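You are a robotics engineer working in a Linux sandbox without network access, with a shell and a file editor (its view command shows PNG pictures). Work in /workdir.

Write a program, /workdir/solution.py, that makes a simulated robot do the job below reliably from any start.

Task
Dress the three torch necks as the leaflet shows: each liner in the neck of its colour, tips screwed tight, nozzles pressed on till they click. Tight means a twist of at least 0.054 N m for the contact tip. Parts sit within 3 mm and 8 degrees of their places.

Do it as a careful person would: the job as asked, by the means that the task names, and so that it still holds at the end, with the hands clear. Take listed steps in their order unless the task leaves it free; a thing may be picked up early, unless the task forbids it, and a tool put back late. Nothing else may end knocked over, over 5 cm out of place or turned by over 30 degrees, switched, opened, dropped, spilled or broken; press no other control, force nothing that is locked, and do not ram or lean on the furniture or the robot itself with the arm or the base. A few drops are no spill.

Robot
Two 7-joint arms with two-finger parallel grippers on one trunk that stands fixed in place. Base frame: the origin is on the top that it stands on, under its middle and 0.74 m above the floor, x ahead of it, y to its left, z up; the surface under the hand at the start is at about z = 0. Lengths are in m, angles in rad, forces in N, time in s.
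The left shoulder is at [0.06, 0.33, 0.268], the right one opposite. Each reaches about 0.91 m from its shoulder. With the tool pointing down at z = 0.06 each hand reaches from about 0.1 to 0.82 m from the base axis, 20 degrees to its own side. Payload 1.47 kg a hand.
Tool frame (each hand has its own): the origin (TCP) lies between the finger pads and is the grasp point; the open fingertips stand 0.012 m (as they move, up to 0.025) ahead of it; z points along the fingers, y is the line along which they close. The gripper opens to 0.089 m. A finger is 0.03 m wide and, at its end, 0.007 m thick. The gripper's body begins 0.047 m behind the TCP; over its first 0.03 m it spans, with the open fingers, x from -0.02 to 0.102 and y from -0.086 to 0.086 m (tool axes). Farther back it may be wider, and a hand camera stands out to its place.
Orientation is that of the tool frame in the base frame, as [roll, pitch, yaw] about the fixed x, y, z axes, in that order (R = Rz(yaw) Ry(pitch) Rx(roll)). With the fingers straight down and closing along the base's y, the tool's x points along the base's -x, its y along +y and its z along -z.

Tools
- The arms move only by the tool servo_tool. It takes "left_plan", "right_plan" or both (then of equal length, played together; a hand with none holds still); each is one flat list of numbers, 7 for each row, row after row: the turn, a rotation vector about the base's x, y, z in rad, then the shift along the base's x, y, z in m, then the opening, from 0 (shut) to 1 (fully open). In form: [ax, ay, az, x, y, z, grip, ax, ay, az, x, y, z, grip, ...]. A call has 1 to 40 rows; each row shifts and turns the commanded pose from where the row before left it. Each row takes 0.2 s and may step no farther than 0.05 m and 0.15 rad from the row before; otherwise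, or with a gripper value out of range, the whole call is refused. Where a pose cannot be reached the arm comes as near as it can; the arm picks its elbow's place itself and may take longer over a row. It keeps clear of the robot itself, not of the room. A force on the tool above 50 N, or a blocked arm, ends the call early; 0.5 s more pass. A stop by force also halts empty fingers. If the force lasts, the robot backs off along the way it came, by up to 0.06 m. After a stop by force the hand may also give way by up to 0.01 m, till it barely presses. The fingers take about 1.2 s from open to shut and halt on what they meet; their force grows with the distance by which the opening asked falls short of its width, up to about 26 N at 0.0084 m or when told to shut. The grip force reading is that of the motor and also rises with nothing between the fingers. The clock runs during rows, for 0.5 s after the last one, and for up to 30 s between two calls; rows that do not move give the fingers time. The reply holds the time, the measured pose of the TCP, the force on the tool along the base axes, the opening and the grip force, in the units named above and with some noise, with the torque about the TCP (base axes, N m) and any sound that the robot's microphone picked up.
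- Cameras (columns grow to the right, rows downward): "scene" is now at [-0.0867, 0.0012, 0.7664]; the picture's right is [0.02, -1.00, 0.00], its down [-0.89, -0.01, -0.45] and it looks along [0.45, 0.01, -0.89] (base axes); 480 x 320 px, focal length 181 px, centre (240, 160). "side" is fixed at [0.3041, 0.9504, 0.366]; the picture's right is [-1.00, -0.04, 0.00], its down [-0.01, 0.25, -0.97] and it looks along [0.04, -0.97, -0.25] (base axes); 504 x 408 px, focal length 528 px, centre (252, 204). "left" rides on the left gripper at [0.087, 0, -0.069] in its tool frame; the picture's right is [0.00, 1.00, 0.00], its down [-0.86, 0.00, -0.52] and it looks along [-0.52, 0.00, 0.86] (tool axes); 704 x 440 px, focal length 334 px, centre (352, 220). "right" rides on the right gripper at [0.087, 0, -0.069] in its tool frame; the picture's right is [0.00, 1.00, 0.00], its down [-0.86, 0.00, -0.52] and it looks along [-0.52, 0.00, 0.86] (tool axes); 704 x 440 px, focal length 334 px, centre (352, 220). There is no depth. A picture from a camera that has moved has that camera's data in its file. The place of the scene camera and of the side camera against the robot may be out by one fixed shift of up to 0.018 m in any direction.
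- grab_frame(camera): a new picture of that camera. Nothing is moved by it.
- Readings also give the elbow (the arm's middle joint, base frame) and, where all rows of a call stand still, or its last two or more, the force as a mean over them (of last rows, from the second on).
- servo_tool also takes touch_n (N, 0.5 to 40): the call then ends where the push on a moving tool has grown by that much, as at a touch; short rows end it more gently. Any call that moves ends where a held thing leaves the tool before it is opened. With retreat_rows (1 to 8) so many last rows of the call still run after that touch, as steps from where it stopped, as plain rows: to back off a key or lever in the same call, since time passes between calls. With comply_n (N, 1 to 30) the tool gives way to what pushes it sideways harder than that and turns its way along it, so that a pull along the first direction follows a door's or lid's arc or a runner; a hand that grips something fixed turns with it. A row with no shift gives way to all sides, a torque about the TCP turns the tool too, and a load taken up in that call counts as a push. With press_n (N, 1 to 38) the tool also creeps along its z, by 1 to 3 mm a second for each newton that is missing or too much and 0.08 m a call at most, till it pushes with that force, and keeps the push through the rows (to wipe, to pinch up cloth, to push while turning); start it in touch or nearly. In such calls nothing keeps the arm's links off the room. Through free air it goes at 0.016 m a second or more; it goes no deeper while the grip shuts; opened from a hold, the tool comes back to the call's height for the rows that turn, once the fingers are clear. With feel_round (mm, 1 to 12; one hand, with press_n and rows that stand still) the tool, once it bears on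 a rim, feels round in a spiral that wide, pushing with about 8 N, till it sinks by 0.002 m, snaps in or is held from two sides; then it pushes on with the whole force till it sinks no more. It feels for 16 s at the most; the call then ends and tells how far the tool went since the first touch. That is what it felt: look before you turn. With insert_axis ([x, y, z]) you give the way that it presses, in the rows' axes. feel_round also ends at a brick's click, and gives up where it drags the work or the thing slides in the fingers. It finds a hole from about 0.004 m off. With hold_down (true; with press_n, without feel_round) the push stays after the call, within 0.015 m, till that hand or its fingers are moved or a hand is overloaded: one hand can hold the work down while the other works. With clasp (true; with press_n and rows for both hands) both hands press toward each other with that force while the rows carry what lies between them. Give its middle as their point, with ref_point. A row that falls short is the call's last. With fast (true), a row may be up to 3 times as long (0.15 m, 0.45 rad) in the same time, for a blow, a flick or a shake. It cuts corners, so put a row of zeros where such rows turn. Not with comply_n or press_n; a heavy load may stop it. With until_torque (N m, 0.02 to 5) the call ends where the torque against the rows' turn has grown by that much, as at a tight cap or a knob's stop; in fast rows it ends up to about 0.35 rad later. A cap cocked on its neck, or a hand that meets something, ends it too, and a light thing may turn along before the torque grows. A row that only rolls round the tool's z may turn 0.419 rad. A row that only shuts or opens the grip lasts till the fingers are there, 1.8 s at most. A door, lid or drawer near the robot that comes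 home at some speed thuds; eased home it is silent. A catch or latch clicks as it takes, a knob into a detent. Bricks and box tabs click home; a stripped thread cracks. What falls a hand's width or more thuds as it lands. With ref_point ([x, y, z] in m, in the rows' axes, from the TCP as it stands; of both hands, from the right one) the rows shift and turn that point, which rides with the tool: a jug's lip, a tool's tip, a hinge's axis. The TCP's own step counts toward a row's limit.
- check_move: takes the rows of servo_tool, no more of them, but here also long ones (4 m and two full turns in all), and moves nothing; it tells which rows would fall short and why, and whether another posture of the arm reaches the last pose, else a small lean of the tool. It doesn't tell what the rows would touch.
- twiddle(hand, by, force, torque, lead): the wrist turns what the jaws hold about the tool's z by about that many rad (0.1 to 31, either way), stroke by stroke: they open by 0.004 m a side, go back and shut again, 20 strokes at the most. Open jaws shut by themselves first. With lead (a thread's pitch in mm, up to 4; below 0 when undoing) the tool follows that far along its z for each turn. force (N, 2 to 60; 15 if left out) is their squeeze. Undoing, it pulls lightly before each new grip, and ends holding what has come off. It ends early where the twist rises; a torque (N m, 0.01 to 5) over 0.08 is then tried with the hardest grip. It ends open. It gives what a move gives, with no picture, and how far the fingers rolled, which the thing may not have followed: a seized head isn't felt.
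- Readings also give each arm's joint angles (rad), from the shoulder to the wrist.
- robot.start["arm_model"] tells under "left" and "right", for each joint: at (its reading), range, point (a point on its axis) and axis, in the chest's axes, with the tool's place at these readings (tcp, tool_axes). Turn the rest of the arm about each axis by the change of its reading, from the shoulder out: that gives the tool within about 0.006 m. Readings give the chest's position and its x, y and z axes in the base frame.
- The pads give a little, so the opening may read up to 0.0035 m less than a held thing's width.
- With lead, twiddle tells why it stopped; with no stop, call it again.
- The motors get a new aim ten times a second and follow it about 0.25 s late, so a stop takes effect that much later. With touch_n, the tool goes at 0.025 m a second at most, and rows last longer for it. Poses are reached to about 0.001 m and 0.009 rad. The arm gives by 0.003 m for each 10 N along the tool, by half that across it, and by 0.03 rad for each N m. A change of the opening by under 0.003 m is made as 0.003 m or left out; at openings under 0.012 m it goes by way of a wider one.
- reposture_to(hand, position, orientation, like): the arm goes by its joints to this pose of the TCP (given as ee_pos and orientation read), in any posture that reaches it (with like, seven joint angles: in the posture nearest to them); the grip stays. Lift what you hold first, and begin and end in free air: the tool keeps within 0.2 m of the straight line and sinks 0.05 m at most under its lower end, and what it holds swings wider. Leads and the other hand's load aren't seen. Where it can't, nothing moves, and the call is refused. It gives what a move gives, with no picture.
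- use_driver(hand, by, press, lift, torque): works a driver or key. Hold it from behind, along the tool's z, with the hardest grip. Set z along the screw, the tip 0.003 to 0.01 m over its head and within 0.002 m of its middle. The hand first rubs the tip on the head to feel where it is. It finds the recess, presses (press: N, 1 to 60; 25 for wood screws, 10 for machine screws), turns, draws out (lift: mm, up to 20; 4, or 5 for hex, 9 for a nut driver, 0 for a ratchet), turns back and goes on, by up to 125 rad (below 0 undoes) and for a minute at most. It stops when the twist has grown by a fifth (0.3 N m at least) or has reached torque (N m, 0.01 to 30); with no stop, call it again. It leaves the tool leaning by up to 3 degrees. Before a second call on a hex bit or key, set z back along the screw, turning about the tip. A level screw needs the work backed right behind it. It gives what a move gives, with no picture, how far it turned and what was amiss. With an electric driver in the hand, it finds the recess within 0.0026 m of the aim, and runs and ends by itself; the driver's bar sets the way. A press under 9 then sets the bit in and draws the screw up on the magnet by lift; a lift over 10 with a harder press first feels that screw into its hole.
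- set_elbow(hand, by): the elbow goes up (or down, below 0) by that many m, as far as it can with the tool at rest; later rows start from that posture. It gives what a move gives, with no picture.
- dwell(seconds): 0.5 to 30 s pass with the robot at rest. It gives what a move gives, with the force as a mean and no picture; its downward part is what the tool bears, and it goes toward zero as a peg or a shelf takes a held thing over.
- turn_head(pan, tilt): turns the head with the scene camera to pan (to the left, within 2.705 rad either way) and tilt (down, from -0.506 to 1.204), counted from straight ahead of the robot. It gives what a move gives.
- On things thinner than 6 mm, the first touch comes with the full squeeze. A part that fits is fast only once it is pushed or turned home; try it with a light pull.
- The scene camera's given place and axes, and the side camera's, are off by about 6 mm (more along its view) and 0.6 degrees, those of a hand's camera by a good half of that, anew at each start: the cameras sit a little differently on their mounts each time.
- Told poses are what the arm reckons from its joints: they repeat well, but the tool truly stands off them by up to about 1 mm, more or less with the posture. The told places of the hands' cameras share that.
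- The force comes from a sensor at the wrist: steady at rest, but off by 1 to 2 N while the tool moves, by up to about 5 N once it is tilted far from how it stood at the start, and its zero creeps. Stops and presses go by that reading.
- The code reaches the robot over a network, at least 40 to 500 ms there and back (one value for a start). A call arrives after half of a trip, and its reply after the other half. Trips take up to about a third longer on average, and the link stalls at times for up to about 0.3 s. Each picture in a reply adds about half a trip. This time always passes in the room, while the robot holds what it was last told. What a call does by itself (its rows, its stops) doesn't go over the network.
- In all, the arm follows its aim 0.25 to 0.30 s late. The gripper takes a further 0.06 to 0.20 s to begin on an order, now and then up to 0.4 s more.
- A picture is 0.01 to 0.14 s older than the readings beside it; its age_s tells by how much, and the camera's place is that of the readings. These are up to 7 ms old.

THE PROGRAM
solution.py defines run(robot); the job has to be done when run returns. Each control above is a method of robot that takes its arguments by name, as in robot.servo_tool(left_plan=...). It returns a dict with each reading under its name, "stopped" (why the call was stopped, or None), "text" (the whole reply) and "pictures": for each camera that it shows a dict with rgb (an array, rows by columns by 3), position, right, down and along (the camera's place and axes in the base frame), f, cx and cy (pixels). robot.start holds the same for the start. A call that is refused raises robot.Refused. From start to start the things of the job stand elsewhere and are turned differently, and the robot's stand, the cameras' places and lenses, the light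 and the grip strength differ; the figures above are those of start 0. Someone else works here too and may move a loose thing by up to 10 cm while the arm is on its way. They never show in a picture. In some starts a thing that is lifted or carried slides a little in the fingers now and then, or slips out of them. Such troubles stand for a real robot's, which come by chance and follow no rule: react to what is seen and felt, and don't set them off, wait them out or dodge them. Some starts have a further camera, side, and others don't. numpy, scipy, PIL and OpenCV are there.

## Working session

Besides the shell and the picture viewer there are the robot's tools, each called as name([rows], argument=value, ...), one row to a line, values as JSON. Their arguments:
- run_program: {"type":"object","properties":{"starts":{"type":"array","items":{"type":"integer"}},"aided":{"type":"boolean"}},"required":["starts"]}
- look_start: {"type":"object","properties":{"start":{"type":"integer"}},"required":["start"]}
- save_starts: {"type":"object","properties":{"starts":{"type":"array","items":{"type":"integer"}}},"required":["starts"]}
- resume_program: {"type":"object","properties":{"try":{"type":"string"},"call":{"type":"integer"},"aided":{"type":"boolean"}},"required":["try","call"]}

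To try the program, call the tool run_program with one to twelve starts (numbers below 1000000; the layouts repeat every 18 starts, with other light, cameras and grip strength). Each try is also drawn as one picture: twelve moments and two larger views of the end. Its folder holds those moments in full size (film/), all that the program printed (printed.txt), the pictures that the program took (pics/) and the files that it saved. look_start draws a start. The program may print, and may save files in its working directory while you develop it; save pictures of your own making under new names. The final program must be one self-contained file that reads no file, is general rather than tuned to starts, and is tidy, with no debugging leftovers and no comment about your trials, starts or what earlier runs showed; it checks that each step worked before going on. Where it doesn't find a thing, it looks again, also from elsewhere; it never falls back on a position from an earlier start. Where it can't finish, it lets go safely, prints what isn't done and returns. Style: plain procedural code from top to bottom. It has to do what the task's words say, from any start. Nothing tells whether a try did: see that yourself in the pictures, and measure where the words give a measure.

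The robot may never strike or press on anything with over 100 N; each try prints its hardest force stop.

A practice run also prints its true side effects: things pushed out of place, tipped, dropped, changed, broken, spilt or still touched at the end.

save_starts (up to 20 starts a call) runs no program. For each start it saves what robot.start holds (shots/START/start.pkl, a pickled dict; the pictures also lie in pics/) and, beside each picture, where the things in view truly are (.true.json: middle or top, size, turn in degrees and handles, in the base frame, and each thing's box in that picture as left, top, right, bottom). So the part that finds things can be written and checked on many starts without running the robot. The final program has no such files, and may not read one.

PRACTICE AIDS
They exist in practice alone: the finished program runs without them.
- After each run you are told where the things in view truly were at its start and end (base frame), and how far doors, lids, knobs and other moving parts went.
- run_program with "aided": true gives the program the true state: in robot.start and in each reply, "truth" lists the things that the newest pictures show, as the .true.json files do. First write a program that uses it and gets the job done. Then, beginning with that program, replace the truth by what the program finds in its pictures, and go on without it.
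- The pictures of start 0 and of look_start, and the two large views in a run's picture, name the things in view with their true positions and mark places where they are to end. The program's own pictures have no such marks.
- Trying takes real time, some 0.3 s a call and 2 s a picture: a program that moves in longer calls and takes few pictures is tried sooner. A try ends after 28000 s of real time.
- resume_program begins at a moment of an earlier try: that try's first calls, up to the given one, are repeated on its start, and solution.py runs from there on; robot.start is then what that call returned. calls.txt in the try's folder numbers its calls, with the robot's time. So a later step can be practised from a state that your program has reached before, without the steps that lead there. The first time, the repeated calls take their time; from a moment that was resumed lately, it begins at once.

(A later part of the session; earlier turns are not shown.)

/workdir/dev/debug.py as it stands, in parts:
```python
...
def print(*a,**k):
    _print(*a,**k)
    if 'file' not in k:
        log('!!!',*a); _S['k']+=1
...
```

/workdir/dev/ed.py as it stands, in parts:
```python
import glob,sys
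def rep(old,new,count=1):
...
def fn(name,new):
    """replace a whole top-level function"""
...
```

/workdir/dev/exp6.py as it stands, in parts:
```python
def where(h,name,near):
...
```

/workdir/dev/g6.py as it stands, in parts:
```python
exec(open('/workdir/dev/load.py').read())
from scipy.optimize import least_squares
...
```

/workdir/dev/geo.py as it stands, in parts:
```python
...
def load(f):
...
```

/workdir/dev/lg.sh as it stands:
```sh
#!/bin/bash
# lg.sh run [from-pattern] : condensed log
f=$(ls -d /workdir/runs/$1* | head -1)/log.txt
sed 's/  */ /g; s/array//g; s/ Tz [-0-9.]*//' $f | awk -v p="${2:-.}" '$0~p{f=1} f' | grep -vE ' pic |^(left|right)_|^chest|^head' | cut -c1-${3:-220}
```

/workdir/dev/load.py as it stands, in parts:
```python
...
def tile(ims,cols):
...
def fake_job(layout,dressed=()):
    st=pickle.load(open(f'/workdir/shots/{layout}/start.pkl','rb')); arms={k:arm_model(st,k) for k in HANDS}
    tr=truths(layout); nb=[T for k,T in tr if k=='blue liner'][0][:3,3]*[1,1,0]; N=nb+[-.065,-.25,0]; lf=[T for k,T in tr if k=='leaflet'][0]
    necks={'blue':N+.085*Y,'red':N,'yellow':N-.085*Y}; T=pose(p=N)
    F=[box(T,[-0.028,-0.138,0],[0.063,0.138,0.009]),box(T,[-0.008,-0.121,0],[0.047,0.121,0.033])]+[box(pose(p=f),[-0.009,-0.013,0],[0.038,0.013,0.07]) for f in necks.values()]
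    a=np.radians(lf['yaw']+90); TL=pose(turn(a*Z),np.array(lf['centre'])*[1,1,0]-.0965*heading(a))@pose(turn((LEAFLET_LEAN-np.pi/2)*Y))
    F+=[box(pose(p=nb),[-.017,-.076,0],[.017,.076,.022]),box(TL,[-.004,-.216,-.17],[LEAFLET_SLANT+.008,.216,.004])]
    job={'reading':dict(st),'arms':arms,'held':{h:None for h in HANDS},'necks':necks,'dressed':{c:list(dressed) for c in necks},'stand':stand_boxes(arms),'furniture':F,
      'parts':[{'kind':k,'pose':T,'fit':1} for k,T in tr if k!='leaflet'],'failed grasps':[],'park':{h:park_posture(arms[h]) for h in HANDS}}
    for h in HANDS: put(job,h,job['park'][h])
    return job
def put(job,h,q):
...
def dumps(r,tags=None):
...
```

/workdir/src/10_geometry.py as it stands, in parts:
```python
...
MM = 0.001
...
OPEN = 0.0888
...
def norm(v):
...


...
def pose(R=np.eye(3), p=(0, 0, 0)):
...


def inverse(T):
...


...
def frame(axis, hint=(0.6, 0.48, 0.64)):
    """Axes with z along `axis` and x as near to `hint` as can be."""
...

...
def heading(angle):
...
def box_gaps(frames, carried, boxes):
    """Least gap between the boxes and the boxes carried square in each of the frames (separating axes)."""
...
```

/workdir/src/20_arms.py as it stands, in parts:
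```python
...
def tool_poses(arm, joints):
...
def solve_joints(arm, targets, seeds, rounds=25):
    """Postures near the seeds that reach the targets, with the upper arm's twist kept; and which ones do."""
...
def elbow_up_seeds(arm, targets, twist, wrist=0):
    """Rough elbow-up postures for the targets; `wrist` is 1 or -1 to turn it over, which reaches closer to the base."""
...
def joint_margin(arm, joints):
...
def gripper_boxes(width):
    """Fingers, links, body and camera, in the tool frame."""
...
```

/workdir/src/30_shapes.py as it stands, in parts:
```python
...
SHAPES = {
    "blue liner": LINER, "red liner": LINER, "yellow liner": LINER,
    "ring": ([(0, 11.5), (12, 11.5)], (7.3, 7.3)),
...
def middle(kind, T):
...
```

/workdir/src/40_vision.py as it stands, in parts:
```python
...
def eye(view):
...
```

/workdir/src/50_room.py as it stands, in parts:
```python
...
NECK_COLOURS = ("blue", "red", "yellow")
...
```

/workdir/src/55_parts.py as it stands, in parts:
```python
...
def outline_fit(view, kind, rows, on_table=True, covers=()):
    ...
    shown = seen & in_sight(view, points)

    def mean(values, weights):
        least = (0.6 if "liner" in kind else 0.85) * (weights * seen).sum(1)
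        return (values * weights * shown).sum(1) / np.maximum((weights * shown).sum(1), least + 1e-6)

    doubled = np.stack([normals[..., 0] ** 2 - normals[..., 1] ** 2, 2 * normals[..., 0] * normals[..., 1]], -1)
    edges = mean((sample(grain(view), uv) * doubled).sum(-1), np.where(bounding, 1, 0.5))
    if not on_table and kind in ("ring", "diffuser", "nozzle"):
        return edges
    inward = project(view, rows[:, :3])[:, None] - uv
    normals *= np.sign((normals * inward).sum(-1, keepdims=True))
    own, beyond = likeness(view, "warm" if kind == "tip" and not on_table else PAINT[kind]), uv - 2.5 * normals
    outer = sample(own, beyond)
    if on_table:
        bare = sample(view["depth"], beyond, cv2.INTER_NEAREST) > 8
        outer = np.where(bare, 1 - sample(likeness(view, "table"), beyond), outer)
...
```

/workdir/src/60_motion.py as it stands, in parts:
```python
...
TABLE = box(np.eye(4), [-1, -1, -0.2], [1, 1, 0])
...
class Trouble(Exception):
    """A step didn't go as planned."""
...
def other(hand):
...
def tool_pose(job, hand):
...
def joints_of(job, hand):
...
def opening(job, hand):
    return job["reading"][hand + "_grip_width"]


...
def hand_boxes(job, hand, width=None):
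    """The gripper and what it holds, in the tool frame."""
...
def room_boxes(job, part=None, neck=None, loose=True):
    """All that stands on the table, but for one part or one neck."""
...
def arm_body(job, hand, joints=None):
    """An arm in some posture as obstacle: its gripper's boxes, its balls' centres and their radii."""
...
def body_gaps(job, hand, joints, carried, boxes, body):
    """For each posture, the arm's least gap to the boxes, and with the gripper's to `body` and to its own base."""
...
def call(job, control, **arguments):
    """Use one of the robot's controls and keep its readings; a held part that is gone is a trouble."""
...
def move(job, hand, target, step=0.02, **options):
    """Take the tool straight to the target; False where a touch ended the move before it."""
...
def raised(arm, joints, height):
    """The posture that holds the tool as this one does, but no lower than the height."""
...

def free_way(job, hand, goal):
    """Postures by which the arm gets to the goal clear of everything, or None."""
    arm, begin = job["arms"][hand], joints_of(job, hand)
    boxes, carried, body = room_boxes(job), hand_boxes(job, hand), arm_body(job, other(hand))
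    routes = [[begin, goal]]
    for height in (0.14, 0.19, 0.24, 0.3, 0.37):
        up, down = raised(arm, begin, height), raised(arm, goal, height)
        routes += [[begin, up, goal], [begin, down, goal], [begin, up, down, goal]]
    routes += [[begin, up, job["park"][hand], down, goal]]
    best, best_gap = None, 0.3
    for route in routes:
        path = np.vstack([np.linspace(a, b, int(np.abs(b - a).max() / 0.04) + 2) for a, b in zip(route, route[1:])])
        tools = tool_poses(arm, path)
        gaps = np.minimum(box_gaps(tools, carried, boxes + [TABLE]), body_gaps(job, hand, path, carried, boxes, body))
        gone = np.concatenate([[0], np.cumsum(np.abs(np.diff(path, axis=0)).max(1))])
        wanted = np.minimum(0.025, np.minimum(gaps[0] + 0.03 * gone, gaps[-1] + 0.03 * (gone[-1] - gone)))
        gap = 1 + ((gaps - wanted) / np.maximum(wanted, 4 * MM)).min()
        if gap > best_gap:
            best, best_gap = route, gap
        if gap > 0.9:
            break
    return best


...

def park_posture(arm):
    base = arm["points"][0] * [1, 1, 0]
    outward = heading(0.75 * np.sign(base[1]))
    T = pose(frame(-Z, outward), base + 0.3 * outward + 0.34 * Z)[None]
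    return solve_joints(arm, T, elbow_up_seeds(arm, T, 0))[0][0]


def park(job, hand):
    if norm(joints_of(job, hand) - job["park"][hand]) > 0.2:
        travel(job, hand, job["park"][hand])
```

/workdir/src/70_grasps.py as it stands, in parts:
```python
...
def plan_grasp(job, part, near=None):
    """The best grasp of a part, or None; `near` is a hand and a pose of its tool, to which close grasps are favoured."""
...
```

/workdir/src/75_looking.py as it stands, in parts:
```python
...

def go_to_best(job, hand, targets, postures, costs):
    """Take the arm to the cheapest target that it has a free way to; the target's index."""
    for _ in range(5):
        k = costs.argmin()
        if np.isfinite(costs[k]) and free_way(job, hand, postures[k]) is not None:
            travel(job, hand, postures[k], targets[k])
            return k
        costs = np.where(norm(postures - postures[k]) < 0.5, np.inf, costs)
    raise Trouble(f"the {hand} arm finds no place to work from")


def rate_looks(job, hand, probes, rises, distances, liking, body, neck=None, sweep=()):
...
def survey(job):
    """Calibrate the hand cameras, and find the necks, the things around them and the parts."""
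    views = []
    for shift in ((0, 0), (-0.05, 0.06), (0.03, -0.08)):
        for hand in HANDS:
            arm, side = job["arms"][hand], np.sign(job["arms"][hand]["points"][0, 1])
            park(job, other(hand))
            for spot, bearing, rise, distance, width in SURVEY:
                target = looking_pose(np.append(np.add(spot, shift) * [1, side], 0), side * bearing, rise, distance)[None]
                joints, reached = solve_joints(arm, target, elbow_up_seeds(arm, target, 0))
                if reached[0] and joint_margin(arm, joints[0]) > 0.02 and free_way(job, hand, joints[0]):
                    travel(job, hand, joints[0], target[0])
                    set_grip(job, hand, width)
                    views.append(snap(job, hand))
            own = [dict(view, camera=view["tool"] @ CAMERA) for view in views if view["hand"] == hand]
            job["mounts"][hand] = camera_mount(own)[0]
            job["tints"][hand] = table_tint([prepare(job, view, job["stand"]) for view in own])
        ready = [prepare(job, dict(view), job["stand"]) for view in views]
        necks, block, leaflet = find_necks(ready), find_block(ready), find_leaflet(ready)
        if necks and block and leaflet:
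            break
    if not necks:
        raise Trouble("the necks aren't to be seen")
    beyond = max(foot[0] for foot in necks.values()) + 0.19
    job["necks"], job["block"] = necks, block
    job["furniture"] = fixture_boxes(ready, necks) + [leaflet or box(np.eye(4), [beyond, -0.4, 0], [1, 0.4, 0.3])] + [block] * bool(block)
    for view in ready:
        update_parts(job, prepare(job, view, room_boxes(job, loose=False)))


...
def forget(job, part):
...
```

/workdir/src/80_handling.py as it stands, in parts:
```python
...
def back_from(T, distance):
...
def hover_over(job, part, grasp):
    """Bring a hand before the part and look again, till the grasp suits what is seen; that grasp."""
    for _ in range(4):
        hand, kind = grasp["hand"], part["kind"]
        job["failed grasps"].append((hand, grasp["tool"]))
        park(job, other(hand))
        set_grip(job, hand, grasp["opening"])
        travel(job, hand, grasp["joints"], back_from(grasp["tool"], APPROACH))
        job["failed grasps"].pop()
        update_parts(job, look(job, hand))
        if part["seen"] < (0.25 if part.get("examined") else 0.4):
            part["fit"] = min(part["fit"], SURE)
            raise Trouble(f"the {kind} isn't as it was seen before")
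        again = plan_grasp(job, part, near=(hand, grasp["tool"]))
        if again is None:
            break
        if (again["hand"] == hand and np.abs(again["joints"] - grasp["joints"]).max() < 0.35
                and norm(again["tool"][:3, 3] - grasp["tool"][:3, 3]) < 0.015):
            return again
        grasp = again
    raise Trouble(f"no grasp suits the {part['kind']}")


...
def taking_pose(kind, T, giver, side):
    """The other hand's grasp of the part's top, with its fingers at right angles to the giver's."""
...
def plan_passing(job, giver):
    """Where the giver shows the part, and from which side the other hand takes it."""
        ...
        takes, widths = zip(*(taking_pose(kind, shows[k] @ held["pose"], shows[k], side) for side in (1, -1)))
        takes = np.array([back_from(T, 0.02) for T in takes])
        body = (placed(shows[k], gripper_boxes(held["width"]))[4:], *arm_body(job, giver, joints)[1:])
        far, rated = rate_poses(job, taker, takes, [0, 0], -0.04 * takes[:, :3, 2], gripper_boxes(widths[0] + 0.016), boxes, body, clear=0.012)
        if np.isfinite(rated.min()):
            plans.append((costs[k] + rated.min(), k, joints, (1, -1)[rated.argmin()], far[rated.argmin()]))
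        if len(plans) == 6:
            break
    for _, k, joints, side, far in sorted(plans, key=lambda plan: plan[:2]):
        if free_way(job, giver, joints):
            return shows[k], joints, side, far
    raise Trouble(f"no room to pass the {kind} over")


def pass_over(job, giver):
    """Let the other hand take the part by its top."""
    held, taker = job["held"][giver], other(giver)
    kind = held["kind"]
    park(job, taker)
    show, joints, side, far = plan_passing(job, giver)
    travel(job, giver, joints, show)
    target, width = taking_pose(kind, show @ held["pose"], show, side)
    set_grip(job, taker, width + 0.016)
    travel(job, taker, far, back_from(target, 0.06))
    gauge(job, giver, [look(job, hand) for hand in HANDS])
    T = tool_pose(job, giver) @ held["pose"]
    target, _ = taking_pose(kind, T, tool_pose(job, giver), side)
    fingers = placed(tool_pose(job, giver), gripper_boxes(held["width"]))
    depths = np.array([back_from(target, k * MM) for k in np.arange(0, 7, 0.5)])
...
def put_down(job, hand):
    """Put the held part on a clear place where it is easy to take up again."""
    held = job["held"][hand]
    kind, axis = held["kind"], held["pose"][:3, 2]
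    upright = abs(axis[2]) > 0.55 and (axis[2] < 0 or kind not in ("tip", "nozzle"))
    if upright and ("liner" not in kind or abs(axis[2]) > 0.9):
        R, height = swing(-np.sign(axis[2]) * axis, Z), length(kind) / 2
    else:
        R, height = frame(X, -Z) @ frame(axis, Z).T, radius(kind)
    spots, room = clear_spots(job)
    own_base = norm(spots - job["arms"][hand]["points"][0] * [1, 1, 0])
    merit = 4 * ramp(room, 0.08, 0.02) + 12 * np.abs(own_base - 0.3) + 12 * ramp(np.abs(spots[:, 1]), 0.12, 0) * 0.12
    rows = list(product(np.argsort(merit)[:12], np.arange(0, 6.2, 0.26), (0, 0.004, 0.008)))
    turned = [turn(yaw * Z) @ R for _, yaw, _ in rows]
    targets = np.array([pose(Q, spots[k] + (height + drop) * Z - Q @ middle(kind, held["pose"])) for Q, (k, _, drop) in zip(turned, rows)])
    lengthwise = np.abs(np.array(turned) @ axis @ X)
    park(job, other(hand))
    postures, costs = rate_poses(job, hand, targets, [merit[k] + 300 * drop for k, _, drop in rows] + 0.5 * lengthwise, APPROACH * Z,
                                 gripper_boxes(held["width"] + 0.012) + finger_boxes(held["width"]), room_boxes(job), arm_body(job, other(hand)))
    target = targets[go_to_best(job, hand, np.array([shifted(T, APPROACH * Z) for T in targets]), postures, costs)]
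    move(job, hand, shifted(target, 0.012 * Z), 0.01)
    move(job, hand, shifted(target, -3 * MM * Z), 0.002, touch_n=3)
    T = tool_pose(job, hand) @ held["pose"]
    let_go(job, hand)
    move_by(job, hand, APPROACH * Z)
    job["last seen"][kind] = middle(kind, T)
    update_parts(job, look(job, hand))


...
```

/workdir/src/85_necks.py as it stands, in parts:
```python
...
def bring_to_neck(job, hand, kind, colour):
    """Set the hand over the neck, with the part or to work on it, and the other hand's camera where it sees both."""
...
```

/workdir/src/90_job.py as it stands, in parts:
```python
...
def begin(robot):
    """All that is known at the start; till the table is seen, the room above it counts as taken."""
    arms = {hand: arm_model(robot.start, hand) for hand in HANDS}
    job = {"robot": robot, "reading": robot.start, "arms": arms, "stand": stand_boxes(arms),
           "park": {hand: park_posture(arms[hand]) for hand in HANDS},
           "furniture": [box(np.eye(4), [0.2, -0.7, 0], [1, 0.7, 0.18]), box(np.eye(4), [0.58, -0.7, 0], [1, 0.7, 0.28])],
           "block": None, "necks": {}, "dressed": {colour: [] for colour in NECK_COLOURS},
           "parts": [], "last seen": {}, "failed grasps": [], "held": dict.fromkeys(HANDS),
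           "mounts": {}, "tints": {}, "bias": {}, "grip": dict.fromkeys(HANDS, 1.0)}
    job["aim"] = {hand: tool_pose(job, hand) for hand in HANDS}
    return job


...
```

```bash
cd /workdir && cat > dev/pb.py <<'E'
exec(open('/workdir/dev/load.py').read())
def park_posture(arm,b=float(sys.argv[1]),r=float(sys.argv[2])):
    base=arm["points"][0]*[1,1,0]; outward=heading(b*np.sign(base[1]))
    T=pose(frame(-Z,outward),base+r*outward+0.34*Z)[None]
    return solve_joints(arm,T,elbow_up_seeds(arm,T,0))[0][0]
order=['blue liner','red liner','yellow liner','ring','diffuser','tip','nozzle']; out=[]
for L in range(18):
    job=fake_job(L); parts=job['parts']
    for p in parts:
        c=middle(p['kind'],p['pose'])
        if min(norm(c[:2]-[.06,s*.33]) for s in(1,-1))>.24: continue
        job['parts']=[q for q in parts if order.index(q['kind'])>=order.index(p['kind'])]
        g=plan_grasp(job,p); out.append(g['cost'] if g else 20)
        if not g or g['cost']>5: print(L,p['kind'],(c[:2]*1000).round(),g and (g['use'],g['hand'],round(g['cost'],1),round(np.degrees(np.arccos(-g['tool'][2,2]))),g['joints'].round(1)))
print(sys.argv[1:],len(out),np.mean(out),job['park']['left'].round(2))
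E
ls shots; (OMP_NUM_THREADS=1 python3 dev/pb.py .75 .3 > /tmp/a1 &  OMP_NUM_THREADS=1 python3 dev/pb.py 1.7 .38 > /tmp/a2; wait); cat /tmp/a1 /tmp/a2
```

```text
0
1
10
11
12
13
14
15
16
17
2
3
4
5
6
7
8
9
0 nozzle [ 109. -220.] ('pass', 'right', np.float64(7.3), 8, array([ 2.1, -0.2, -0.5,  2.8,  2.9, -0.7,  2.9]))
0 tip [ 180. -356.] ('shift', 'right', np.float64(8.9), 36, array([ 0.1, -0.2,  0. ,  2.8, -0.1,  1.2, -0.1]))
1 tip [ 237. -360.] ('pass', 'right', np.float64(6.7), 8, array([-1. , -0.3,  0.5,  2.8, -2.7, -0.6,  1.3]))
1 nozzle [ 152. -303.] ('shift', 'right', np.float64(12.1), 36, array([ 0.1, -0.3,  0. ,  2.9,  0.1,  1.2,  0.1]))
2 nozzle [   2. -183.] ('pass', 'right', np.float64(5.0), 8, array([ 3. , -0.3, -0.5,  2.8,  2.7, -0.7, -2.7]))
3 diffuser [152. 360.] ('fit', 'left', np.float64(5.6), 35, array([-0.3, -0.3,  0. ,  2.9,  0. ,  1.2,  0. ]))
3 tip [ 214. -293.] ('pass', 'right', np.float64(6.1), 8, array([-0.5, -0.2,  0.5,  2.8, -2.8, -0.7,  0.5]))
4 tip [ 185. -212.] ('pass', 'left', np.float64(5.4), 0, array([ 1.3,  0.5,  0. ,  1.9, -0. ,  0.8,  1.5]))
5 tip [ 175. -204.] ('pass', 'right', np.float64(5.1), 8, array([ 0. , -0.4,  0.5,  2.9, -2.7, -0.6,  2.2]))
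6 tip [ 222. -374.] ('shift', 'right', np.float64(7.9), 36, array([-0.3, -0.1,  0. ,  2.6,  0. ,  1.2,  0. ]))
6 nozzle [ 114. -411.] ('shift', 'right', np.float64(10.9), 36, array([-1.1, -0.3,  0. ,  2.8,  0.1,  1.2,  0. ]))
7 nozzle [ 141. -395.] ('shift', 'right', np.float64(10.8), 36, array([-1.3, -0.3,  0. ,  2.9,  0.2,  1.2,  0.2]))
8 nozzle [ 172. -287.] ('shift', 'right', np.float64(8.8), 36, array([-0.2, -0.3,  0. ,  2.9,  0.2,  1.2,  0.2]))
9 tip [ 193. -337.] ('shift', 'right', np.float64(8.3), 36, array([-0.2, -0.2,  0. ,  2.8,  0.1,  1.2,  0.1]))
11 nozzle [  23. -245.] ('shift', 'right', np.float64(11.9), 36, array([ 2.5, -0.3,  0. ,  2.9, -0.2,  1.2, -0.1]))
11 nozzle [ 215. -275.] ('pass', 'right', np.float64(5.4), 8, array([-0.4, -0.2,  0.5,  2.8, -2.8, -0.7,  0.6]))
13 tip [  62. -146.] ('pass', 'right', np.float64(5.3), 8, array([ 0.9, -0.1,  0.5,  2.7, -2.9, -0.7,  0.6]))
15 tip [ 181. -241.] ('shift', 'right', np.float64(8.3), 36, array([ 1. , -0.2,  0. ,  2.8, -0.2,  1.2, -0.2]))
15 tip [ 194. -188.] ('pass', 'left', np.float64(5.3), 8, array([1.3, 0.4, 0. , 2. , 0.2, 0.7, 1.7]))
16 nozzle [ 180. -271.] ('pass', 'right', np.float64(5.6), 16, array([-0.5, -0.1,  0.5,  2.7, -2.8, -0.8,  2. ]))
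17 nozzle [ 216. -389.] ('pass', 'right', np.float64(6.6), 8, array([ 0.6, -0.3, -0.5,  2.9,  2.7, -0.7, -2.3]))
['.75', '.3'] 68 4.058398572220987 [-0.75 -0.61  0.    2.26  0.    1.49 -0.  ]
0 nozzle [ 109. -220.] ('pass', 'left', np.float64(5.3), 8, array([ 1.5,  0.3,  0. ,  2.1, -0.1,  0.6, -2.5]))
0 tip [ 180. -356.] ('shift', 'right', np.float64(8.9), 36, array([ 0.1, -0.2,  0. ,  2.8, -0.1,  1.2, -0.1]))
1 tip [ 237. -360.] ('pass', 'right', np.float64(6.7), 8, array([-1. , -0.3,  0.5,  2.8, -2.7, -0.6,  1.3]))
1 nozzle [ 152. -303.] ('shift', 'right', np.float64(12.1), 36, array([ 0.1, -0.3,  0. ,  2.9,  0.1,  1.2,  0.1]))
3 diffuser [152. 360.] ('fit', 'left', np.float64(5.6), 35, array([-0.3, -0.3,  0. ,  2.9,  0. ,  1.2,  0. ]))
3 tip [ 214. -293.] ('pass', 'right', np.float64(6.1), 8, array([-0.5, -0.2,  0.5,  2.8, -2.8, -0.7,  0.5]))
6 tip [ 222. -374.] ('shift', 'right', np.float64(8.0), 36, array([-0.3, -0.1,  0. ,  2.6,  0. ,  1.2,  0. ]))
6 nozzle [ 114. -411.] ('shift', 'right', np.float64(10.9), 36, array([-1.1, -0.3,  0. ,  2.8,  0.1,  1.2,  0. ]))
7 nozzle [ 141. -395.] ('shift', 'right', np.float64(10.8), 36, array([-1.3, -0.3,  0. ,  2.9,  0.2,  1.2,  0.2]))
8 nozzle [ 172. -287.] ('shift', 'right', np.float64(8.9), 36, array([-0.2, -0.3,  0. ,  2.9,  0.2,  1.2,  0.2]))
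9 tip [ 193. -337.] ('shift', 'right', np.float64(8.3), 36, array([-0.2, -0.2,  0. ,  2.8,  0.1,  1.2,  0.1]))
11 nozzle [  23. -245.] ('shift', 'right', np.float64(12.0), 36, array([ 2.5, -0.3,  0. ,  2.9, -0.2,  1.2, -0.1]))
15 tip [ 181. -241.] ('shift', 'left', np.float64(8.2), 12, array([1.3, 0.4, 0. , 2. , 0.2, 0.6, 2.6]))
16 nozzle [ 180. -271.] ('pass', 'left', np.float64(5.0), 8, array([1.3, 0.5, 0. , 1.8, 0.2, 0.8, 2.1]))
17 nozzle [ 216. -389.] ('pass', 'right', np.float64(6.7), 8, array([ 0.6, -0.3, -0.5,  2.9,  2.7, -0.7, -2.3]))
['1.7', '.38'] 68 3.6838306052638674 [-1.7  -0.33  0.    2.06  0.    1.42 -0.  ]
```

```bash
cd /workdir && ls shots/0/pics | head -12; cat > /tmp/m.py <<'E'
exec(open('/workdir/dev/load.py').read())
ims=[cv2.imread(f) for s in(0,1,2,5,7,11) for f in glob.glob(f'shots/{s}/pics/*scene.png')]
S=sorted(glob.glob('shots/*/pics/*side.png'))[:3]
ims+=[cv2.resize(cv2.imread(f),(396,320)) for f in S]
cv2.imwrite('v/a.png',tile(ims,3))
E
python3 /tmp/m.py
```

```text
000_left.json
000_left.png
000_left.true.json
000_right.json
000_right.png
000_right.true.json
000_scene.json
000_scene.png
000_scene.true.json
000_side.json
000_side.png
000_side.true.json
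```

View /workdir/v/a.png

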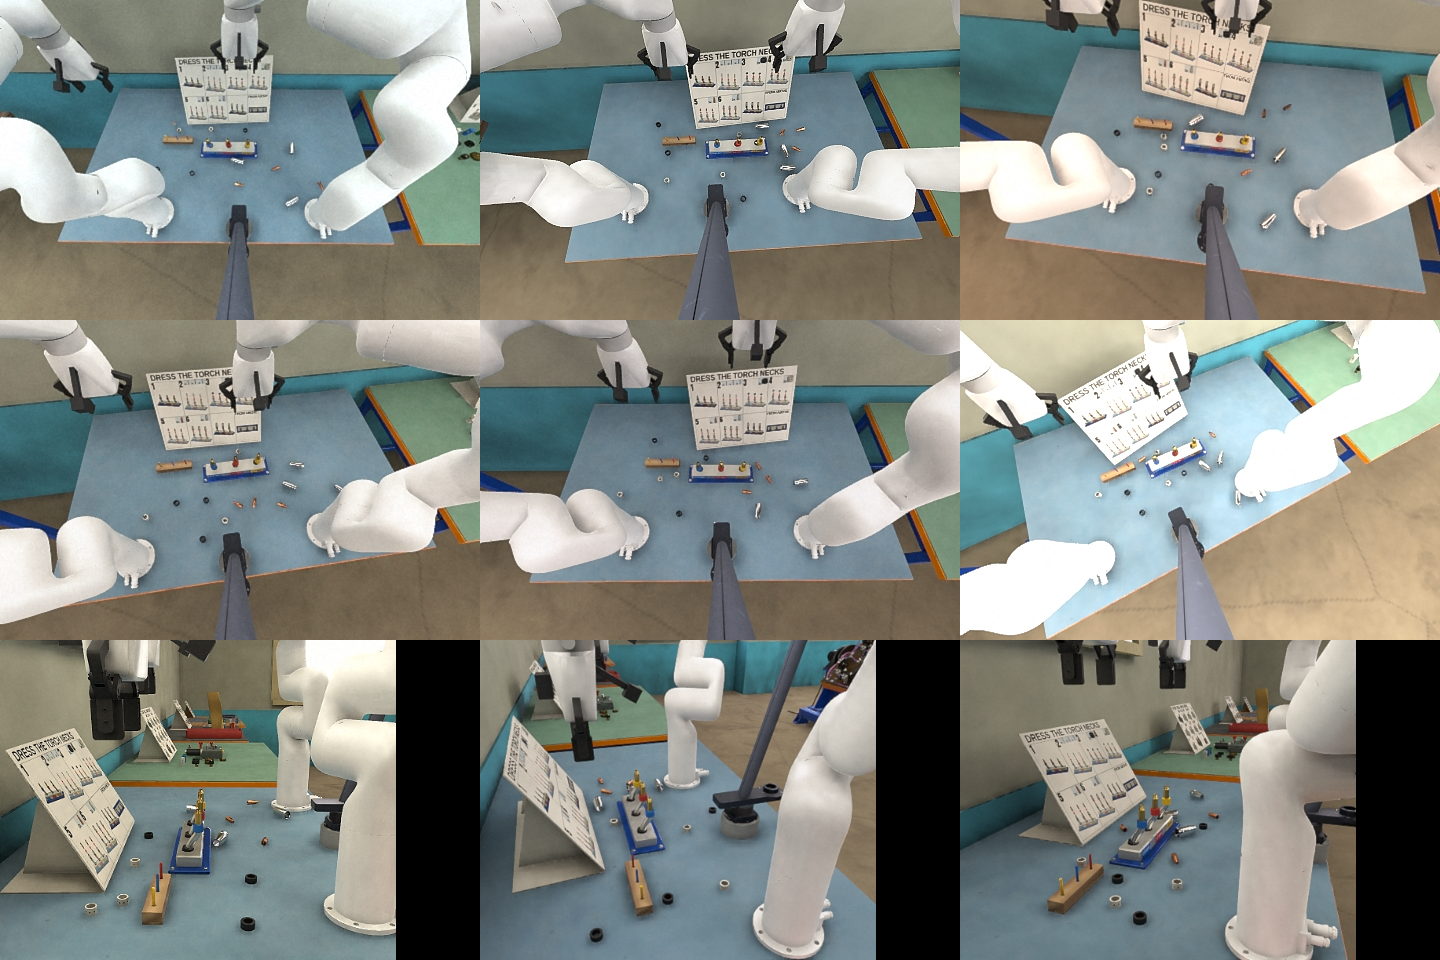

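```bash
cd /workdir && cat > /tmp/e.py <<'E'
exec(open('/workdir/dev/ed.py').read())
fn('free_way','''def steps_between(a, b):
    return np.linspace(a, b, int(np.abs(b - a).max() / 0.04) + 2)


def grown_route(arm, begin, goal, room, random):
    """A route found by growing trees of postures from both ends till they meet, or None."""
    def branch(tree, toward, reach):
        twig = min(tree, key=lambda twig: norm(twig[-1] - toward))
        path = steps_between(twig[-1], toward)[:reach]
        free = np.append(room(path) > 0.55, False).argmin()
        if free > 2 or free == len(path):
            tree.append(twig + [path[free - 1]])
            return tree[-1]

    trees = [[[begin]], [[goal]]]
    for k in range(500):
        near = trees[k % 2][random.integers(len(trees[k % 2]))][-1]
        toward = raised(arm, near + random.normal(size=7) * random.uniform(0.1, 1.2), random.uniform(0, 0.45))
        own = branch(trees[k % 2], np.clip(toward, *(arm["range"] + [0.1, -0.1]).T), 30)
        far = own and branch(trees[1 - k % 2], own[-1], 200)
        if far and norm(far[-1] - own[-1]) < 1e-6:
            route = (own + far[-2::-1])[::-1 if k % 2 else 1]
            short = [0]
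            while short[-1] < len(route) - 1:
                clear = [i for i in range(short[-1] + 2, len(route))
                         if room(steps_between(route[short[-1]], route[i])).min() > 0.55]
                short.append(max(clear, default=short[-1] + 1))
            return [route[i] for i in short]
    return None


def free_way(job, hand, goal, patient=True):
    """Postures by which the arm gets to the goal clear of everything, or None."""
    arm, begin = job["arms"][hand], joints_of(job, hand)
    boxes, carried, body = room_boxes(job), hand_boxes(job, hand), arm_body(job, other(hand))

    def gaps(path):
        return np.minimum(box_gaps(tool_poses(arm, path), carried, boxes + [TABLE]),
                          body_gaps(job, hand, path, carried, boxes, body))

    def room(path):
        """What share of the wanted gap each posture keeps; near cramped ends, less is wanted."""
        wanted = np.minimum(0.025, (end_gaps + 0.03 * np.abs(path[:, None] - [begin, goal])[..., :6].max(-1)).min(1))
        return 1 + (gaps(path) - wanted) / np.maximum(wanted, 4 * MM)

    end_gaps = gaps(np.array([begin, goal]))
    routes = [[begin, goal]]
    for height in (0.14, 0.19, 0.24, 0.3, 0.37):
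        up, down = raised(arm, begin, height), raised(arm, goal, height)
        routes += [[begin, up, goal], [begin, down, goal], [begin, up, down, goal]]
    shares = []
    for route in routes:
        shares.append(room(np.vstack([steps_between(a, b) for a, b in zip(route, route[1:])])).min())
        if shares[-1] > 0.9:
            break
    if max(shares) > 0.5:
        return routes[np.argmax(shares)]
    return grown_route(arm, begin, goal, room, job["random"]) if patient else None
''')
fn('travel','''def follow_route(job, hand, route, target=None):
    """Take the arm through these postures; `target` is the tool's exact pose in the last."""
    arm, stops = job["arms"][hand], []
    for a, b in zip(route, route[1:]):
        if norm(b - a) > 0.01:
            stops += list(np.linspace(a, b, int(np.abs(b - a)[:6].max() / 0.9) + 2)[1:])
    for count, joints in enumerate(stops or route[-1:], 1):
        T = target if target is not None and count >= len(stops) else tool_poses(arm, joints)[0]
        before, job["aim"][hand] = job["aim"][hand], T
        try:
            reply = call(job, "reposture_to", hand=hand, position=T[:3, 3].tolist(), like=joints.tolist(),
                         orientation=Rotation.from_matrix(T[:3, :3]).as_euler("xyz").tolist())
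        except job["robot"].Refused:
            job["aim"][hand] = before
            for step in [*tool_poses(arm, np.linspace(joints_of(job, hand), joints, 4)[1:-1]), T]:
                move(job, hand, step, 0.03)
            continue
        if reply["stopped"]:
            job["aim"][hand] = tool_pose(job, hand)
            raise Trouble(f"the {hand} arm was stopped on its way")


def travel(job, hand, goal, target=None):
    """Bring the arm through free air into a posture; `target` is the tool's exact pose there."""
    route = free_way(job, hand, goal)
    if route is None and not job["held"][other(hand)] and not parked(job, other(hand)):
        away = free_way(job, other(hand), job["park"][other(hand)])
        if away:
            follow_route(job, other(hand), away)
            route = free_way(job, hand, goal)
    if route is None:
        raise Trouble(f"no free way for the {hand} arm")
    follow_route(job, hand, route, target)
''')
fn('park_posture','''def park_posture(arm):
    """The arm turned out to its side, where its shoulder leaves the other hand the most room."""
    base = arm["points"][0] * [1, 1, 0]
    outward = heading(1.6 * np.sign(base[1]))
    T = pose(frame(-Z, outward), base + 0.38 * outward + 0.34 * Z)[None]
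    return solve_joints(arm, T, elbow_up_seeds(arm, T, 0))[0][0]


def parked(job, hand):
    return norm(joints_of(job, hand) - job["park"][hand]) < 0.2
''')
rep('''    if norm(joints_of(job, hand) - job["park"][hand]) > 0.2:
        travel''','''    if not parked(job, hand):
        travel''')
fn('go_to_best','''def go_to_best(job, hand, targets, postures, costs):
    """Take the arm to the cheapest target that it has a free way to; the target's index."""
    for _ in range(4):
        k = costs.argmin()
        route = np.isfinite(costs[k]) and free_way(job, hand, postures[k])
        if route:
            follow_route(job, hand, route, targets[k])
            return k
        costs = np.where(norm(postures - postures[k]) < 0.5, np.inf, costs)
    raise Trouble(f"the {hand} arm finds no place to work from")
''')
rep('''                if reached[0] and joint_margin(arm, joints[0]) > 0.02 and free_way(job, hand, joints[0]):
                    travel(job, hand, joints[0], target[0])''','''                route = reached[0] and joint_margin(arm, joints[0]) > 0.02 and free_way(job, hand, joints[0])
                if route:
                    follow_route(job, hand, route, target[0])''')
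rep('''    for _, k, joints, side, far in sorted(plans, key=lambda plan: plan[:2]):
        if free_way(job, giver, joints):
            return shows[k], joints, side, far
''','''    for _, k, joints, side, far in sorted(plans, key=lambda plan: plan[:2])[:3]:
        route = free_way(job, giver, joints)
        if route:
            return shows[k], route, side, far
''')
rep('''    show, joints, side, far = plan_passing(job, giver)
    travel(job, giver, joints, show)''','''    show, route, side, far = plan_passing(job, giver)
    follow_route(job, giver, route, show)''')
rep('def free_way(job, hand, goal, patient=True):','def free_way(job, hand, goal):')
rep('''    if max(shares) > 0.5:
        return routes[np.argmax(shares)]
    return grown_route(arm, begin, goal, room, job["random"]) if patient else None''','''    return routes[np.argmax(shares)] if max(shares) > 0.5 else grown_route(arm, begin, goal, room, job["random"])''')
rep('''"mounts": {}, "tints": {}, "bias": {},''','''"random": np.random.default_rng(0), "mounts": {}, "tints": {}, "bias": {},''')
E
python3 /tmp/e.py; sed -i "s/'failed grasps':\[\],/'failed grasps':[],'random':np.random.default_rng(0),'bias':{h:np.zeros(3) for h in HANDS},/" dev/load.py
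cat > dev/rb.py <<'E'
exec(open('/workdir/dev/load.py').read())
order=['blue liner','red liner','yellow liner','ring','diffuser','tip','nozzle']
_g=grown_route; _f=free_way; notes=[]
def grown_route(*a):
    t=time.time(); r=_g(*a); notes.append('rrt %.1fs %s'%(time.time()-t,r and len(r))); return r
def follow_route(job,hand,route,target=None): put(job,hand,route[-1])
def set_grip(job,hand,w): job['reading'][hand+'_grip_width']=min(w,OPEN)
for L in map(int,sys.argv[1:]):
    parts=fake_job(L)['parts']
    for p in parts:
        c=middle(p['kind'],p['pose']); kind=p['kind']
        if min(norm(c[:2]-[.06,s*.33]) for s in(1,-1))>.26 and norm(c[:2])>.17 and c[0]<.42: continue
        job=fake_job(L,[k for k in order[:1]+order[3:] if order.index(k)<order.index(kind)]); notes.clear()
        job['parts']=[q for q in parts if order.index(q['kind'])>=order.index(p['kind'])]
        g=plan_grasp(job,p); stage='plan'
        try:
            if not g: raise Trouble('no grasp')
            h=g['hand']; set_grip(job,h,g['opening']); stage='hover'; travel(job,h,g['joints']); set_grip(job,h,g['width'])
            job['held'][h]={'kind':kind,'pose':inverse(g['tool'])@g['pose'],'width':g['width'],'use':g['use']}; forget(job,p); stage='carry'
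            if g['use']=='pass': show,route,side,far=plan_passing(job,h); follow_route(job,h,route); set_grip(job,other(h),.035); stage='take'; travel(job,other(h),far)
            elif g['use']=='fit': bring_to_neck(job,h,kind,NECK_COLOURS[L%3])
            else: travel(job,h,job['park'][h])
            stage='ok'
        except Trouble as t: notes.append(str(t))
        if notes: print(L,kind,(c[:2]*1000).round(),g and (g['use'],g['hand'],round(float(g['cost']),1)),stage,notes,flush=True)
E
(OMP_NUM_THREADS=1 python3 dev/rb.py 0 1 2 3 4 5 6 7 8 > /tmp/a1 2>&1 &  OMP_NUM_THREADS=1 python3 dev/rb.py 9 10 11 12 13 14 15 16 17 > /tmp/a2 2>&1; wait); cat /tmp/a1 /tmp/a2
```

```text
0 diffuser [512. 340.] ('fit', 'left', 0.5) ok ['rrt 0.1s 3']
0 ring [235. 213.] ('fit', 'right', 1.4) ok ['rrt 0.2s 3']
0 ring [254. 375.] ('fit', 'left', 2.0) ok ['rrt 0.1s 3']
0 nozzle [ 109. -220.] ('pass', 'left', 5.3) ok ['rrt 0.2s 4']
1 diffuser [128. 197.] ('fit', 'right', 1.8) ok ['rrt 0.1s 3', 'rrt 0.8s 3']
1 ring [  35. -106.] ('fit', 'left', 2.2) ok ['rrt 0.2s 3']
1 nozzle [ 227. -305.] ('pass', 'left', 4.4) ok ['rrt 0.1s 3']
2 blue liner [305. 250.] ('fit', 'right', 0.9) ok ['rrt 0.2s 3']
2 ring [115. 198.] ('fit', 'right', 1.9) ok ['rrt 0.2s 4', 'rrt 0.5s 3']
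2 diffuser [219. 194.] ('fit', 'right', 1.2) ok ['rrt 0.2s 3']
2 nozzle [   2. -183.] ('pass', 'left', 4.3) ok ['rrt 1.3s 6', 'rrt 1.3s 6']
2 nozzle [ 237. -223.] ('pass', 'left', 2.9) ok ['rrt 0.2s 3']
3 nozzle [ 106. -158.] ('pass', 'left', 2.1) ok ['rrt 0.2s 3']
3 tip [ 242. -160.] ('pass', 'left', 4.0) carry ['no room to pass the tip over']
4 blue liner [305. 250.] ('fit', 'right', 0.9) ok ['rrt 0.1s 3']
4 diffuser [101. 202.] ('fit', 'right', 2.5) ok ['rrt 0.2s 4']
4 diffuser [244. 224.] ('fit', 'right', 1.5) ok ['rrt 0.1s 3']
4 tip [ 185. -212.] ('pass', 'left', 4.6) ok ['rrt 0.1s 3']
5 diffuser [441. -72.] ('fit', 'right', 0.7) ok ['rrt 0.1s 3']
5 diffuser [146.  17.] ('fit', 'right', 0.6) ok ['rrt 0.1s 3']
5 diffuser [200. 305.] ('fit', 'right', 2.8) ok ['rrt 0.1s 3', 'rrt 0.2s 3']
5 tip [ 175. -204.] ('pass', 'left', 3.4) ok ['rrt 0.2s 3']
5 nozzle [ 249. -249.] ('pass', 'left', 3.3) ok ['rrt 0.2s 4', 'rrt 0.3s 5']
7 diffuser [280. 253.] ('fit', 'right', 0.9) ok ['rrt 0.1s 3']
7 ring [133. 163.] ('fit', 'right', 0.8) ok ['rrt 0.2s 3']
7 nozzle [ 140. -140.] ('pass', 'left', 2.0) ok ['rrt 0.6s 4']
8 diffuser [260. 289.] ('fit', 'right', 1.9) ok ['rrt 0.1s 3', 'rrt 1.1s 4']
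8 tip [ 297. -410.] ('pass', 'right', 4.1) carry ['no room to pass the tip over']
9 nozzle [ 305. -316.] ('pass', 'left', 3.2) ok ['rrt 0.1s 3']
10 ring [261. 347.] ('fit', 'left', 2.0) ok ['rrt 0.0s 3']
10 diffuser [453. 208.] ('fit', 'left', 0.6) ok ['rrt 0.0s 3']
11 ring [146. 122.] ('fit', 'right', 0.6) ok ['rrt 0.1s 3']
11 diffuser [297. 257.] ('fit', 'right', 1.0) ok ['rrt 0.1s 3', 'rrt 1.1s 3']
11 nozzle [  23. -245.] ('shift', 'right', 12.0) ok ['rrt 0.8s 4', 'rrt 0.9s 4']
11 nozzle [ 215. -275.] ('pass', 'left', 5.1) ok ['rrt 0.1s 3', 'rrt 0.2s 4']
12 ring [260. 320.] ('fit', 'left', 2.0) ok ['rrt 0.0s 3']
12 diffuser [434. 304.] ('fit', 'left', 0.6) ok ['rrt 0.0s 3']
12 nozzle [ 229. -258.] ('pass', 'left', 3.1) ok ['rrt 0.1s 3', 'rrt 0.2s 4']
13 tip [  62. -146.] ('pass', 'left', 3.1) ok ['rrt 0.1s 4']
13 nozzle [ 196. -160.] ('pass', 'left', 2.0) ok ['rrt 1.1s 3']
14 ring [209. 233.] ('fit', 'right', 2.1) ok ['rrt 0.1s 3']
14 diffuser [221. 276.] ('fit', 'right', 2.0) ok ['rrt 0.1s 3', 'rrt 0.3s 3']
15 tip [ 194. -188.] ('pass', 'left', 4.6) carry ['no room to pass the tip over']
17 ring [ 173. -159.] ('fit', 'left', 0.7) ok ['rrt 0.2s 3', 'rrt 0.2s 3']
17 diffuser [ 164. -241.] ('fit', 'left', 2.6) ok ['rrt 0.2s 3', 'rrt 0.2s 4']
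```

```bash
cd /workdir && dev/lg.sh 014_start1 "===== nozzle yellow" 200 | tail -n +1 | grep -v "^ plan" | awk 'NR<14 || /!!!|finish|push|lift|press_n|heard|stopped|part/' | cut -c1-230 | head -70
```

```text
===== nozzle yellow after call 617 cpu 155 wall 1438
pick nozzle
 618 repos r 1351.6 [ 370.5 -355.6 282.3] F [0.1, -0.7, -0.1] w 0.0885 e [0.2 0.3 0.4] [-2. 4. -2.] 
 619 repos r 1353.2 [ 279.7 -533.5 340.2] F [-0.1, -0.4, -0.4] w 0.0885 e [0.1 0.9 0.2] [ 6. -4. 1.] 
 620 servo l 1354.9 [ 241.8 -100.1 217.5] F [0.2, 0.0, 0.5] w 0.0684 e [ 0. 0. -0.5] [5. 2. 2.] 
 621 repos l 1357.8 [ 234.6 -227. 220.8] F [-0.1, -0.1, 0.7] w 0.0684 e [-0.2 -0.6 0.3] [-2. -2. -1.] 
 622 repos l 1360.5 [ 193.2 -303. 189.8] F [-0.1, -0.3, 0.5] w 0.0684 e [ 0.1 0.4 -0.2] [-1. 2. -0.] 
 623 repos l 1361.9 [ 192.9 -303.2 71. ] F [-0.1, -0.3, 0.3] w 0.0684 e [-0.2 0.2 -0.5] [-1. 4. -4.] 
 part nozzle [ 150.5 -301.1 12.8] yaw -93 rise 0.00 seen 0.36 fit 0.95 | truth d=[ 1.5 -1.9 0.2] tilt 90 yaw -91.0 z [0.0, 0.026]
 part ring [ 172.1 -299. 11.5] yaw -6 rise 0.00 seen 0.23 fit 0.11 | truth d=[ 67.9 114. 86.5] tilt 0 yaw -174.0 z [0.092, 0.104]
 part diffuser [ 121.4 -275.8 7. ] yaw 0 rise 1.00 seen 0.38 fit 0.16 | truth d=[118.6 90.8 104. ] tilt 0 yaw -147.0 z [0.104, 0.118]
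!!! the nozzle isn't as it was seen before; trying again
make_safe
 part nozzle [ 150.5 -301.1 12.8] yaw -93 rise 0.00 seen 0.34 fit 0.91 | truth d=[ 1.5 -1.9 0.2] tilt 90 yaw -91.0 z [0.0, 0.026]
 part diffuser [ 127.8 -278.9 7. ] yaw 0 rise 1.00 seen 0.34 fit 0.13 | truth d=[112.2 93.9 104. ] tilt 0 yaw -147.0 z [0.104, 0.118]
 649 servo r 1421.4 [ 300.1 -330.4 30.2] F [0.0, -0.8, 0.4] w 0.054 {'touch_n': 3} e [ 0.2 -0.4 2.3] [ 6. -0. 1.] ['stopped in row 8 (right hand): the force on the tool changed by as much as was asked
 part nozzle [ 288.2 -330.6 12.8] yaw -91 rise -0.00 seen 0.65 fit 0.41 | truth d=[0.8 0.6 0.2] tilt 90 yaw 179.0 z [0.0, 0.026]
 part nozzle [ 288.6 -329.9 12.8] yaw -92 rise 0.00 seen 0.75 fit 0.80 | truth d=[ 0.4 -0.1 0.2] tilt 90 yaw 179.0 z [0.0, 0.026]
 703 servo r 1512.7 [ 238.4 -185.5 165.4] F [0.2, -0.5, -1.4] w 0.0255 {'touch_n': 3} e [ 0.4 -0. 3.7] [ 2. 1. -3.] ['stopped in row 35 (right hand): the force on the tool changed by as much as was as
 704 servo r 1514.5 [ 238.9 -185.2 163.1] F [-1.4, -1.7, 4.8] w 0.0255 {'press_n': 6} e [ 0.9 0.3 -2.3] [ 1. 3. -4.] 
finish right nozzle yellow
 lift 5.8 | truth d=[-1.2 0.9 6. ] tilt 1 yaw 0.0 z [0.11, 0.164]
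push_home right nozzle yellow 0.005784171091001834
 711 servo r 1525.2 [ 239.8 -185.5 188.8] F [-0.1, -0.9, 0.5] w 0.0148 {'touch_n': 3} e [0.4 0. 8.2] [-2. -4. 1.] ['stopped in row 8 (right hand): the force on the tool changed by as much as was asked
 712 servo r 1528.6 [ 243. -183.7 183. ] F [-3.9, -9.2, 31.8] w 0.0125 {'press_n': 30} e [ 3.6 1.8 -5.8] [ 1. -19. 3.] ['heard: snap']
 713 servo r 1529.7 [ 240.4 -185.1 183. ] F [0.3, 0.2, 1.4] w 0.0144 e [ -2.6 -1.4 -30. ] [-4. 16. -2.] ['stopped in row 3 (right hand): the held thing left the tool; the commanded pose is now the mea
!!! the right arm was stopped; trying again
finish left nozzle yellow
 lift -0.2 | truth d=[-1.2 0.9 0. ] tilt 1 yaw 1.0 z [0.104, 0.158]
push_home left nozzle yellow -0.00021210163555829213
 725 servo l 1557.5 [ 240.7 -184.4 183.4] F [-0.2, 0.0, 1.2] w 0.0148 {'touch_n': 3} e [0. 0.1 2.4] [ 0. -4. 4.] ['stopped in row 7 (left hand): the force on the tool changed by as much as was asked; 
 726 servo l 1560.3 [ 241.6 -187.1 182.9] F [-3.5, 8.5, 29.9] w 0.016 {'press_n': 30} e [ 0.9 -2.6 -0.5] [-7. -9. 4.] 
 lift -0.4 | truth d=[-1.2 0.9 0. ] tilt 1 yaw 0.0 z [0.104, 0.158]
push_home left nozzle yellow -0.00041645441662677076
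 735 servo l 1574.6 [ 242.6 -187.4 182.9] F [-3.4, 8.8, 30.1] w 0.0163 {'press_n': 30} e [ 1. -2.7 1.7] [6. 7. 0.] 
 lift -0.5 | truth d=[-1.2 0.9 0. ] tilt 1 yaw 0.0 z [0.104, 0.158]
push_home left nozzle yellow -0.0004644568403647676
 744 servo l 1589.0 [ 240.9 -187.6 183. ] F [-4.1, 8.9, 30.2] w 0.0163 {'press_n': 30} e [ 0.1 -2.9 1.9] [-2. -0. 0.] 
 lift -0.4 | truth d=[-1.2 0.9 0. ] tilt 1 yaw 0.0 z [0.104, 0.158]
push_home left nozzle yellow -0.0003806191492486914
 752 servo l 1601.1 [ 240.6 -184.7 183.2] F [0.1, -0.2, 0.9] w 0.0148 {'touch_n': 3} e [0.1 0.1 2.4] [ 6. 0. -7.] ['stopped in row 7 (left hand): the force on the tool changed by as much as was asked;
 753 servo l 1604.0 [ 241.1 -187.5 182.8] F [-3.2, 8.2, 28.6] w 0.016 {'press_n': 30} e [ 0.6 -2.7 -0.4] [-0. -5. -5.] 
!!! the nozzle doesn't go home on the yellow neck
```

```bash
cd /workdir && cat > /tmp/m.py <<'E'
exec(open('/workdir/dev/load.py').read())
last=None
for e in dumps('014_start1'):
    L=[t['centre'] for t in e[3] if 'leaflet' in t['name']]
    if L and L[0]!=last: print(e[0],e[1],L[0]); last=L[0]
    if L: n=e[1]
job=[e for e in dumps('014_start1',['dress'])][0][2][0]
print(job['furniture'][-2]); print(fake_job(1)['furniture'][-1])
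E
OMP_NUM_THREADS=1 python3 /tmp/m.py; cat > /tmp/m.py <<'E'
exec(open('/workdir/dev/load.py').read())
for L,xy in((3,(242,-160)),(8,(297,-410)),(15,(194,-188))):
    job=fake_job(L,['blue liner','ring','diffuser']); job['parts']=[p for p in job['parts'] if p['kind'] in('tip','nozzle')]
    p=min(job['parts'],key=lambda p:norm(middle(p['kind'],p['pose'])[:2]*1000-xy)); g=plan_grasp(job,p)
    U=inverse(g['tool'])@g['pose']; print(U[:3,2:].T.round(4))
    for side in(1,-1):
        T,w=taking_pose('tip',U,np.eye(4),side)
        print([ (box_gaps(back_from(T,d)[None],gripper_boxes(w+.016),gripper_boxes(g['width'])[k:])[0]*1000).round(1) for d in(0,.02,.06) for k in(0,4)])
E
OMP_NUM_THREADS=1 python3 /tmp/m.py
```

```text
update 28 [0.478, -0.127, 0.133]
gauge 486 [0.487, -0.126, 0.133]
(array([[ 0.57101388, -0.08037893, -0.81699595,  0.54357768],
       [ 0.04604648,  0.99676438, -0.06588243, -0.12375972],
       [ 0.81964802,  0.        ,  0.57286746,  0.0872841 ],
       [ 0.        ,  0.        ,  0.        ,  1.        ]]), array([0.1685, 0.216 , 0.087 ]))
(array([[ 0.57147198, -0.06975647, -0.8176514 ,  0.54360728],
       [ 0.03996121,  0.99756405, -0.05717576, -0.12241229],
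       [ 0.81964802,  0.        ,  0.57286746,  0.0872841 ],
       [ 0.        ,  0.        ,  0.        ,  1.        ]]), array([0.1685, 0.216 , 0.087 ]))
[[ 0.9903  0.     -0.1392]
 [ 0.0031 -0.      0.022 ]]
[np.float64(0.2), np.float64(1.9), np.float64(1.9), np.float64(1.9), np.float64(20.1), np.float64(20.1)]
[np.float64(0.2), np.float64(1.9), np.float64(1.9), np.float64(1.9), np.float64(20.1), np.float64(20.1)]
[[ 0.9903  0.     -0.1392]
 [ 0.0031 -0.      0.022 ]]
[np.float64(0.2), np.float64(1.9), np.float64(1.9), np.float64(1.9), np.float64(20.1), np.float64(20.1)]
[np.float64(0.2), np.float64(1.9), np.float64(1.9), np.float64(1.9), np.float64(20.1), np.float64(20.1)]
[[ 0.9903 -0.     -0.1392]
 [ 0.0031  0.      0.022 ]]
[np.float64(0.2), np.float64(1.9), np.float64(1.9), np.float64(1.9), np.float64(20.1), np.float64(20.1)]
[np.float64(0.2), np.float64(1.9), np.float64(1.9), np.float64(1.9), np.float64(20.1), np.float64(20.1)]
```

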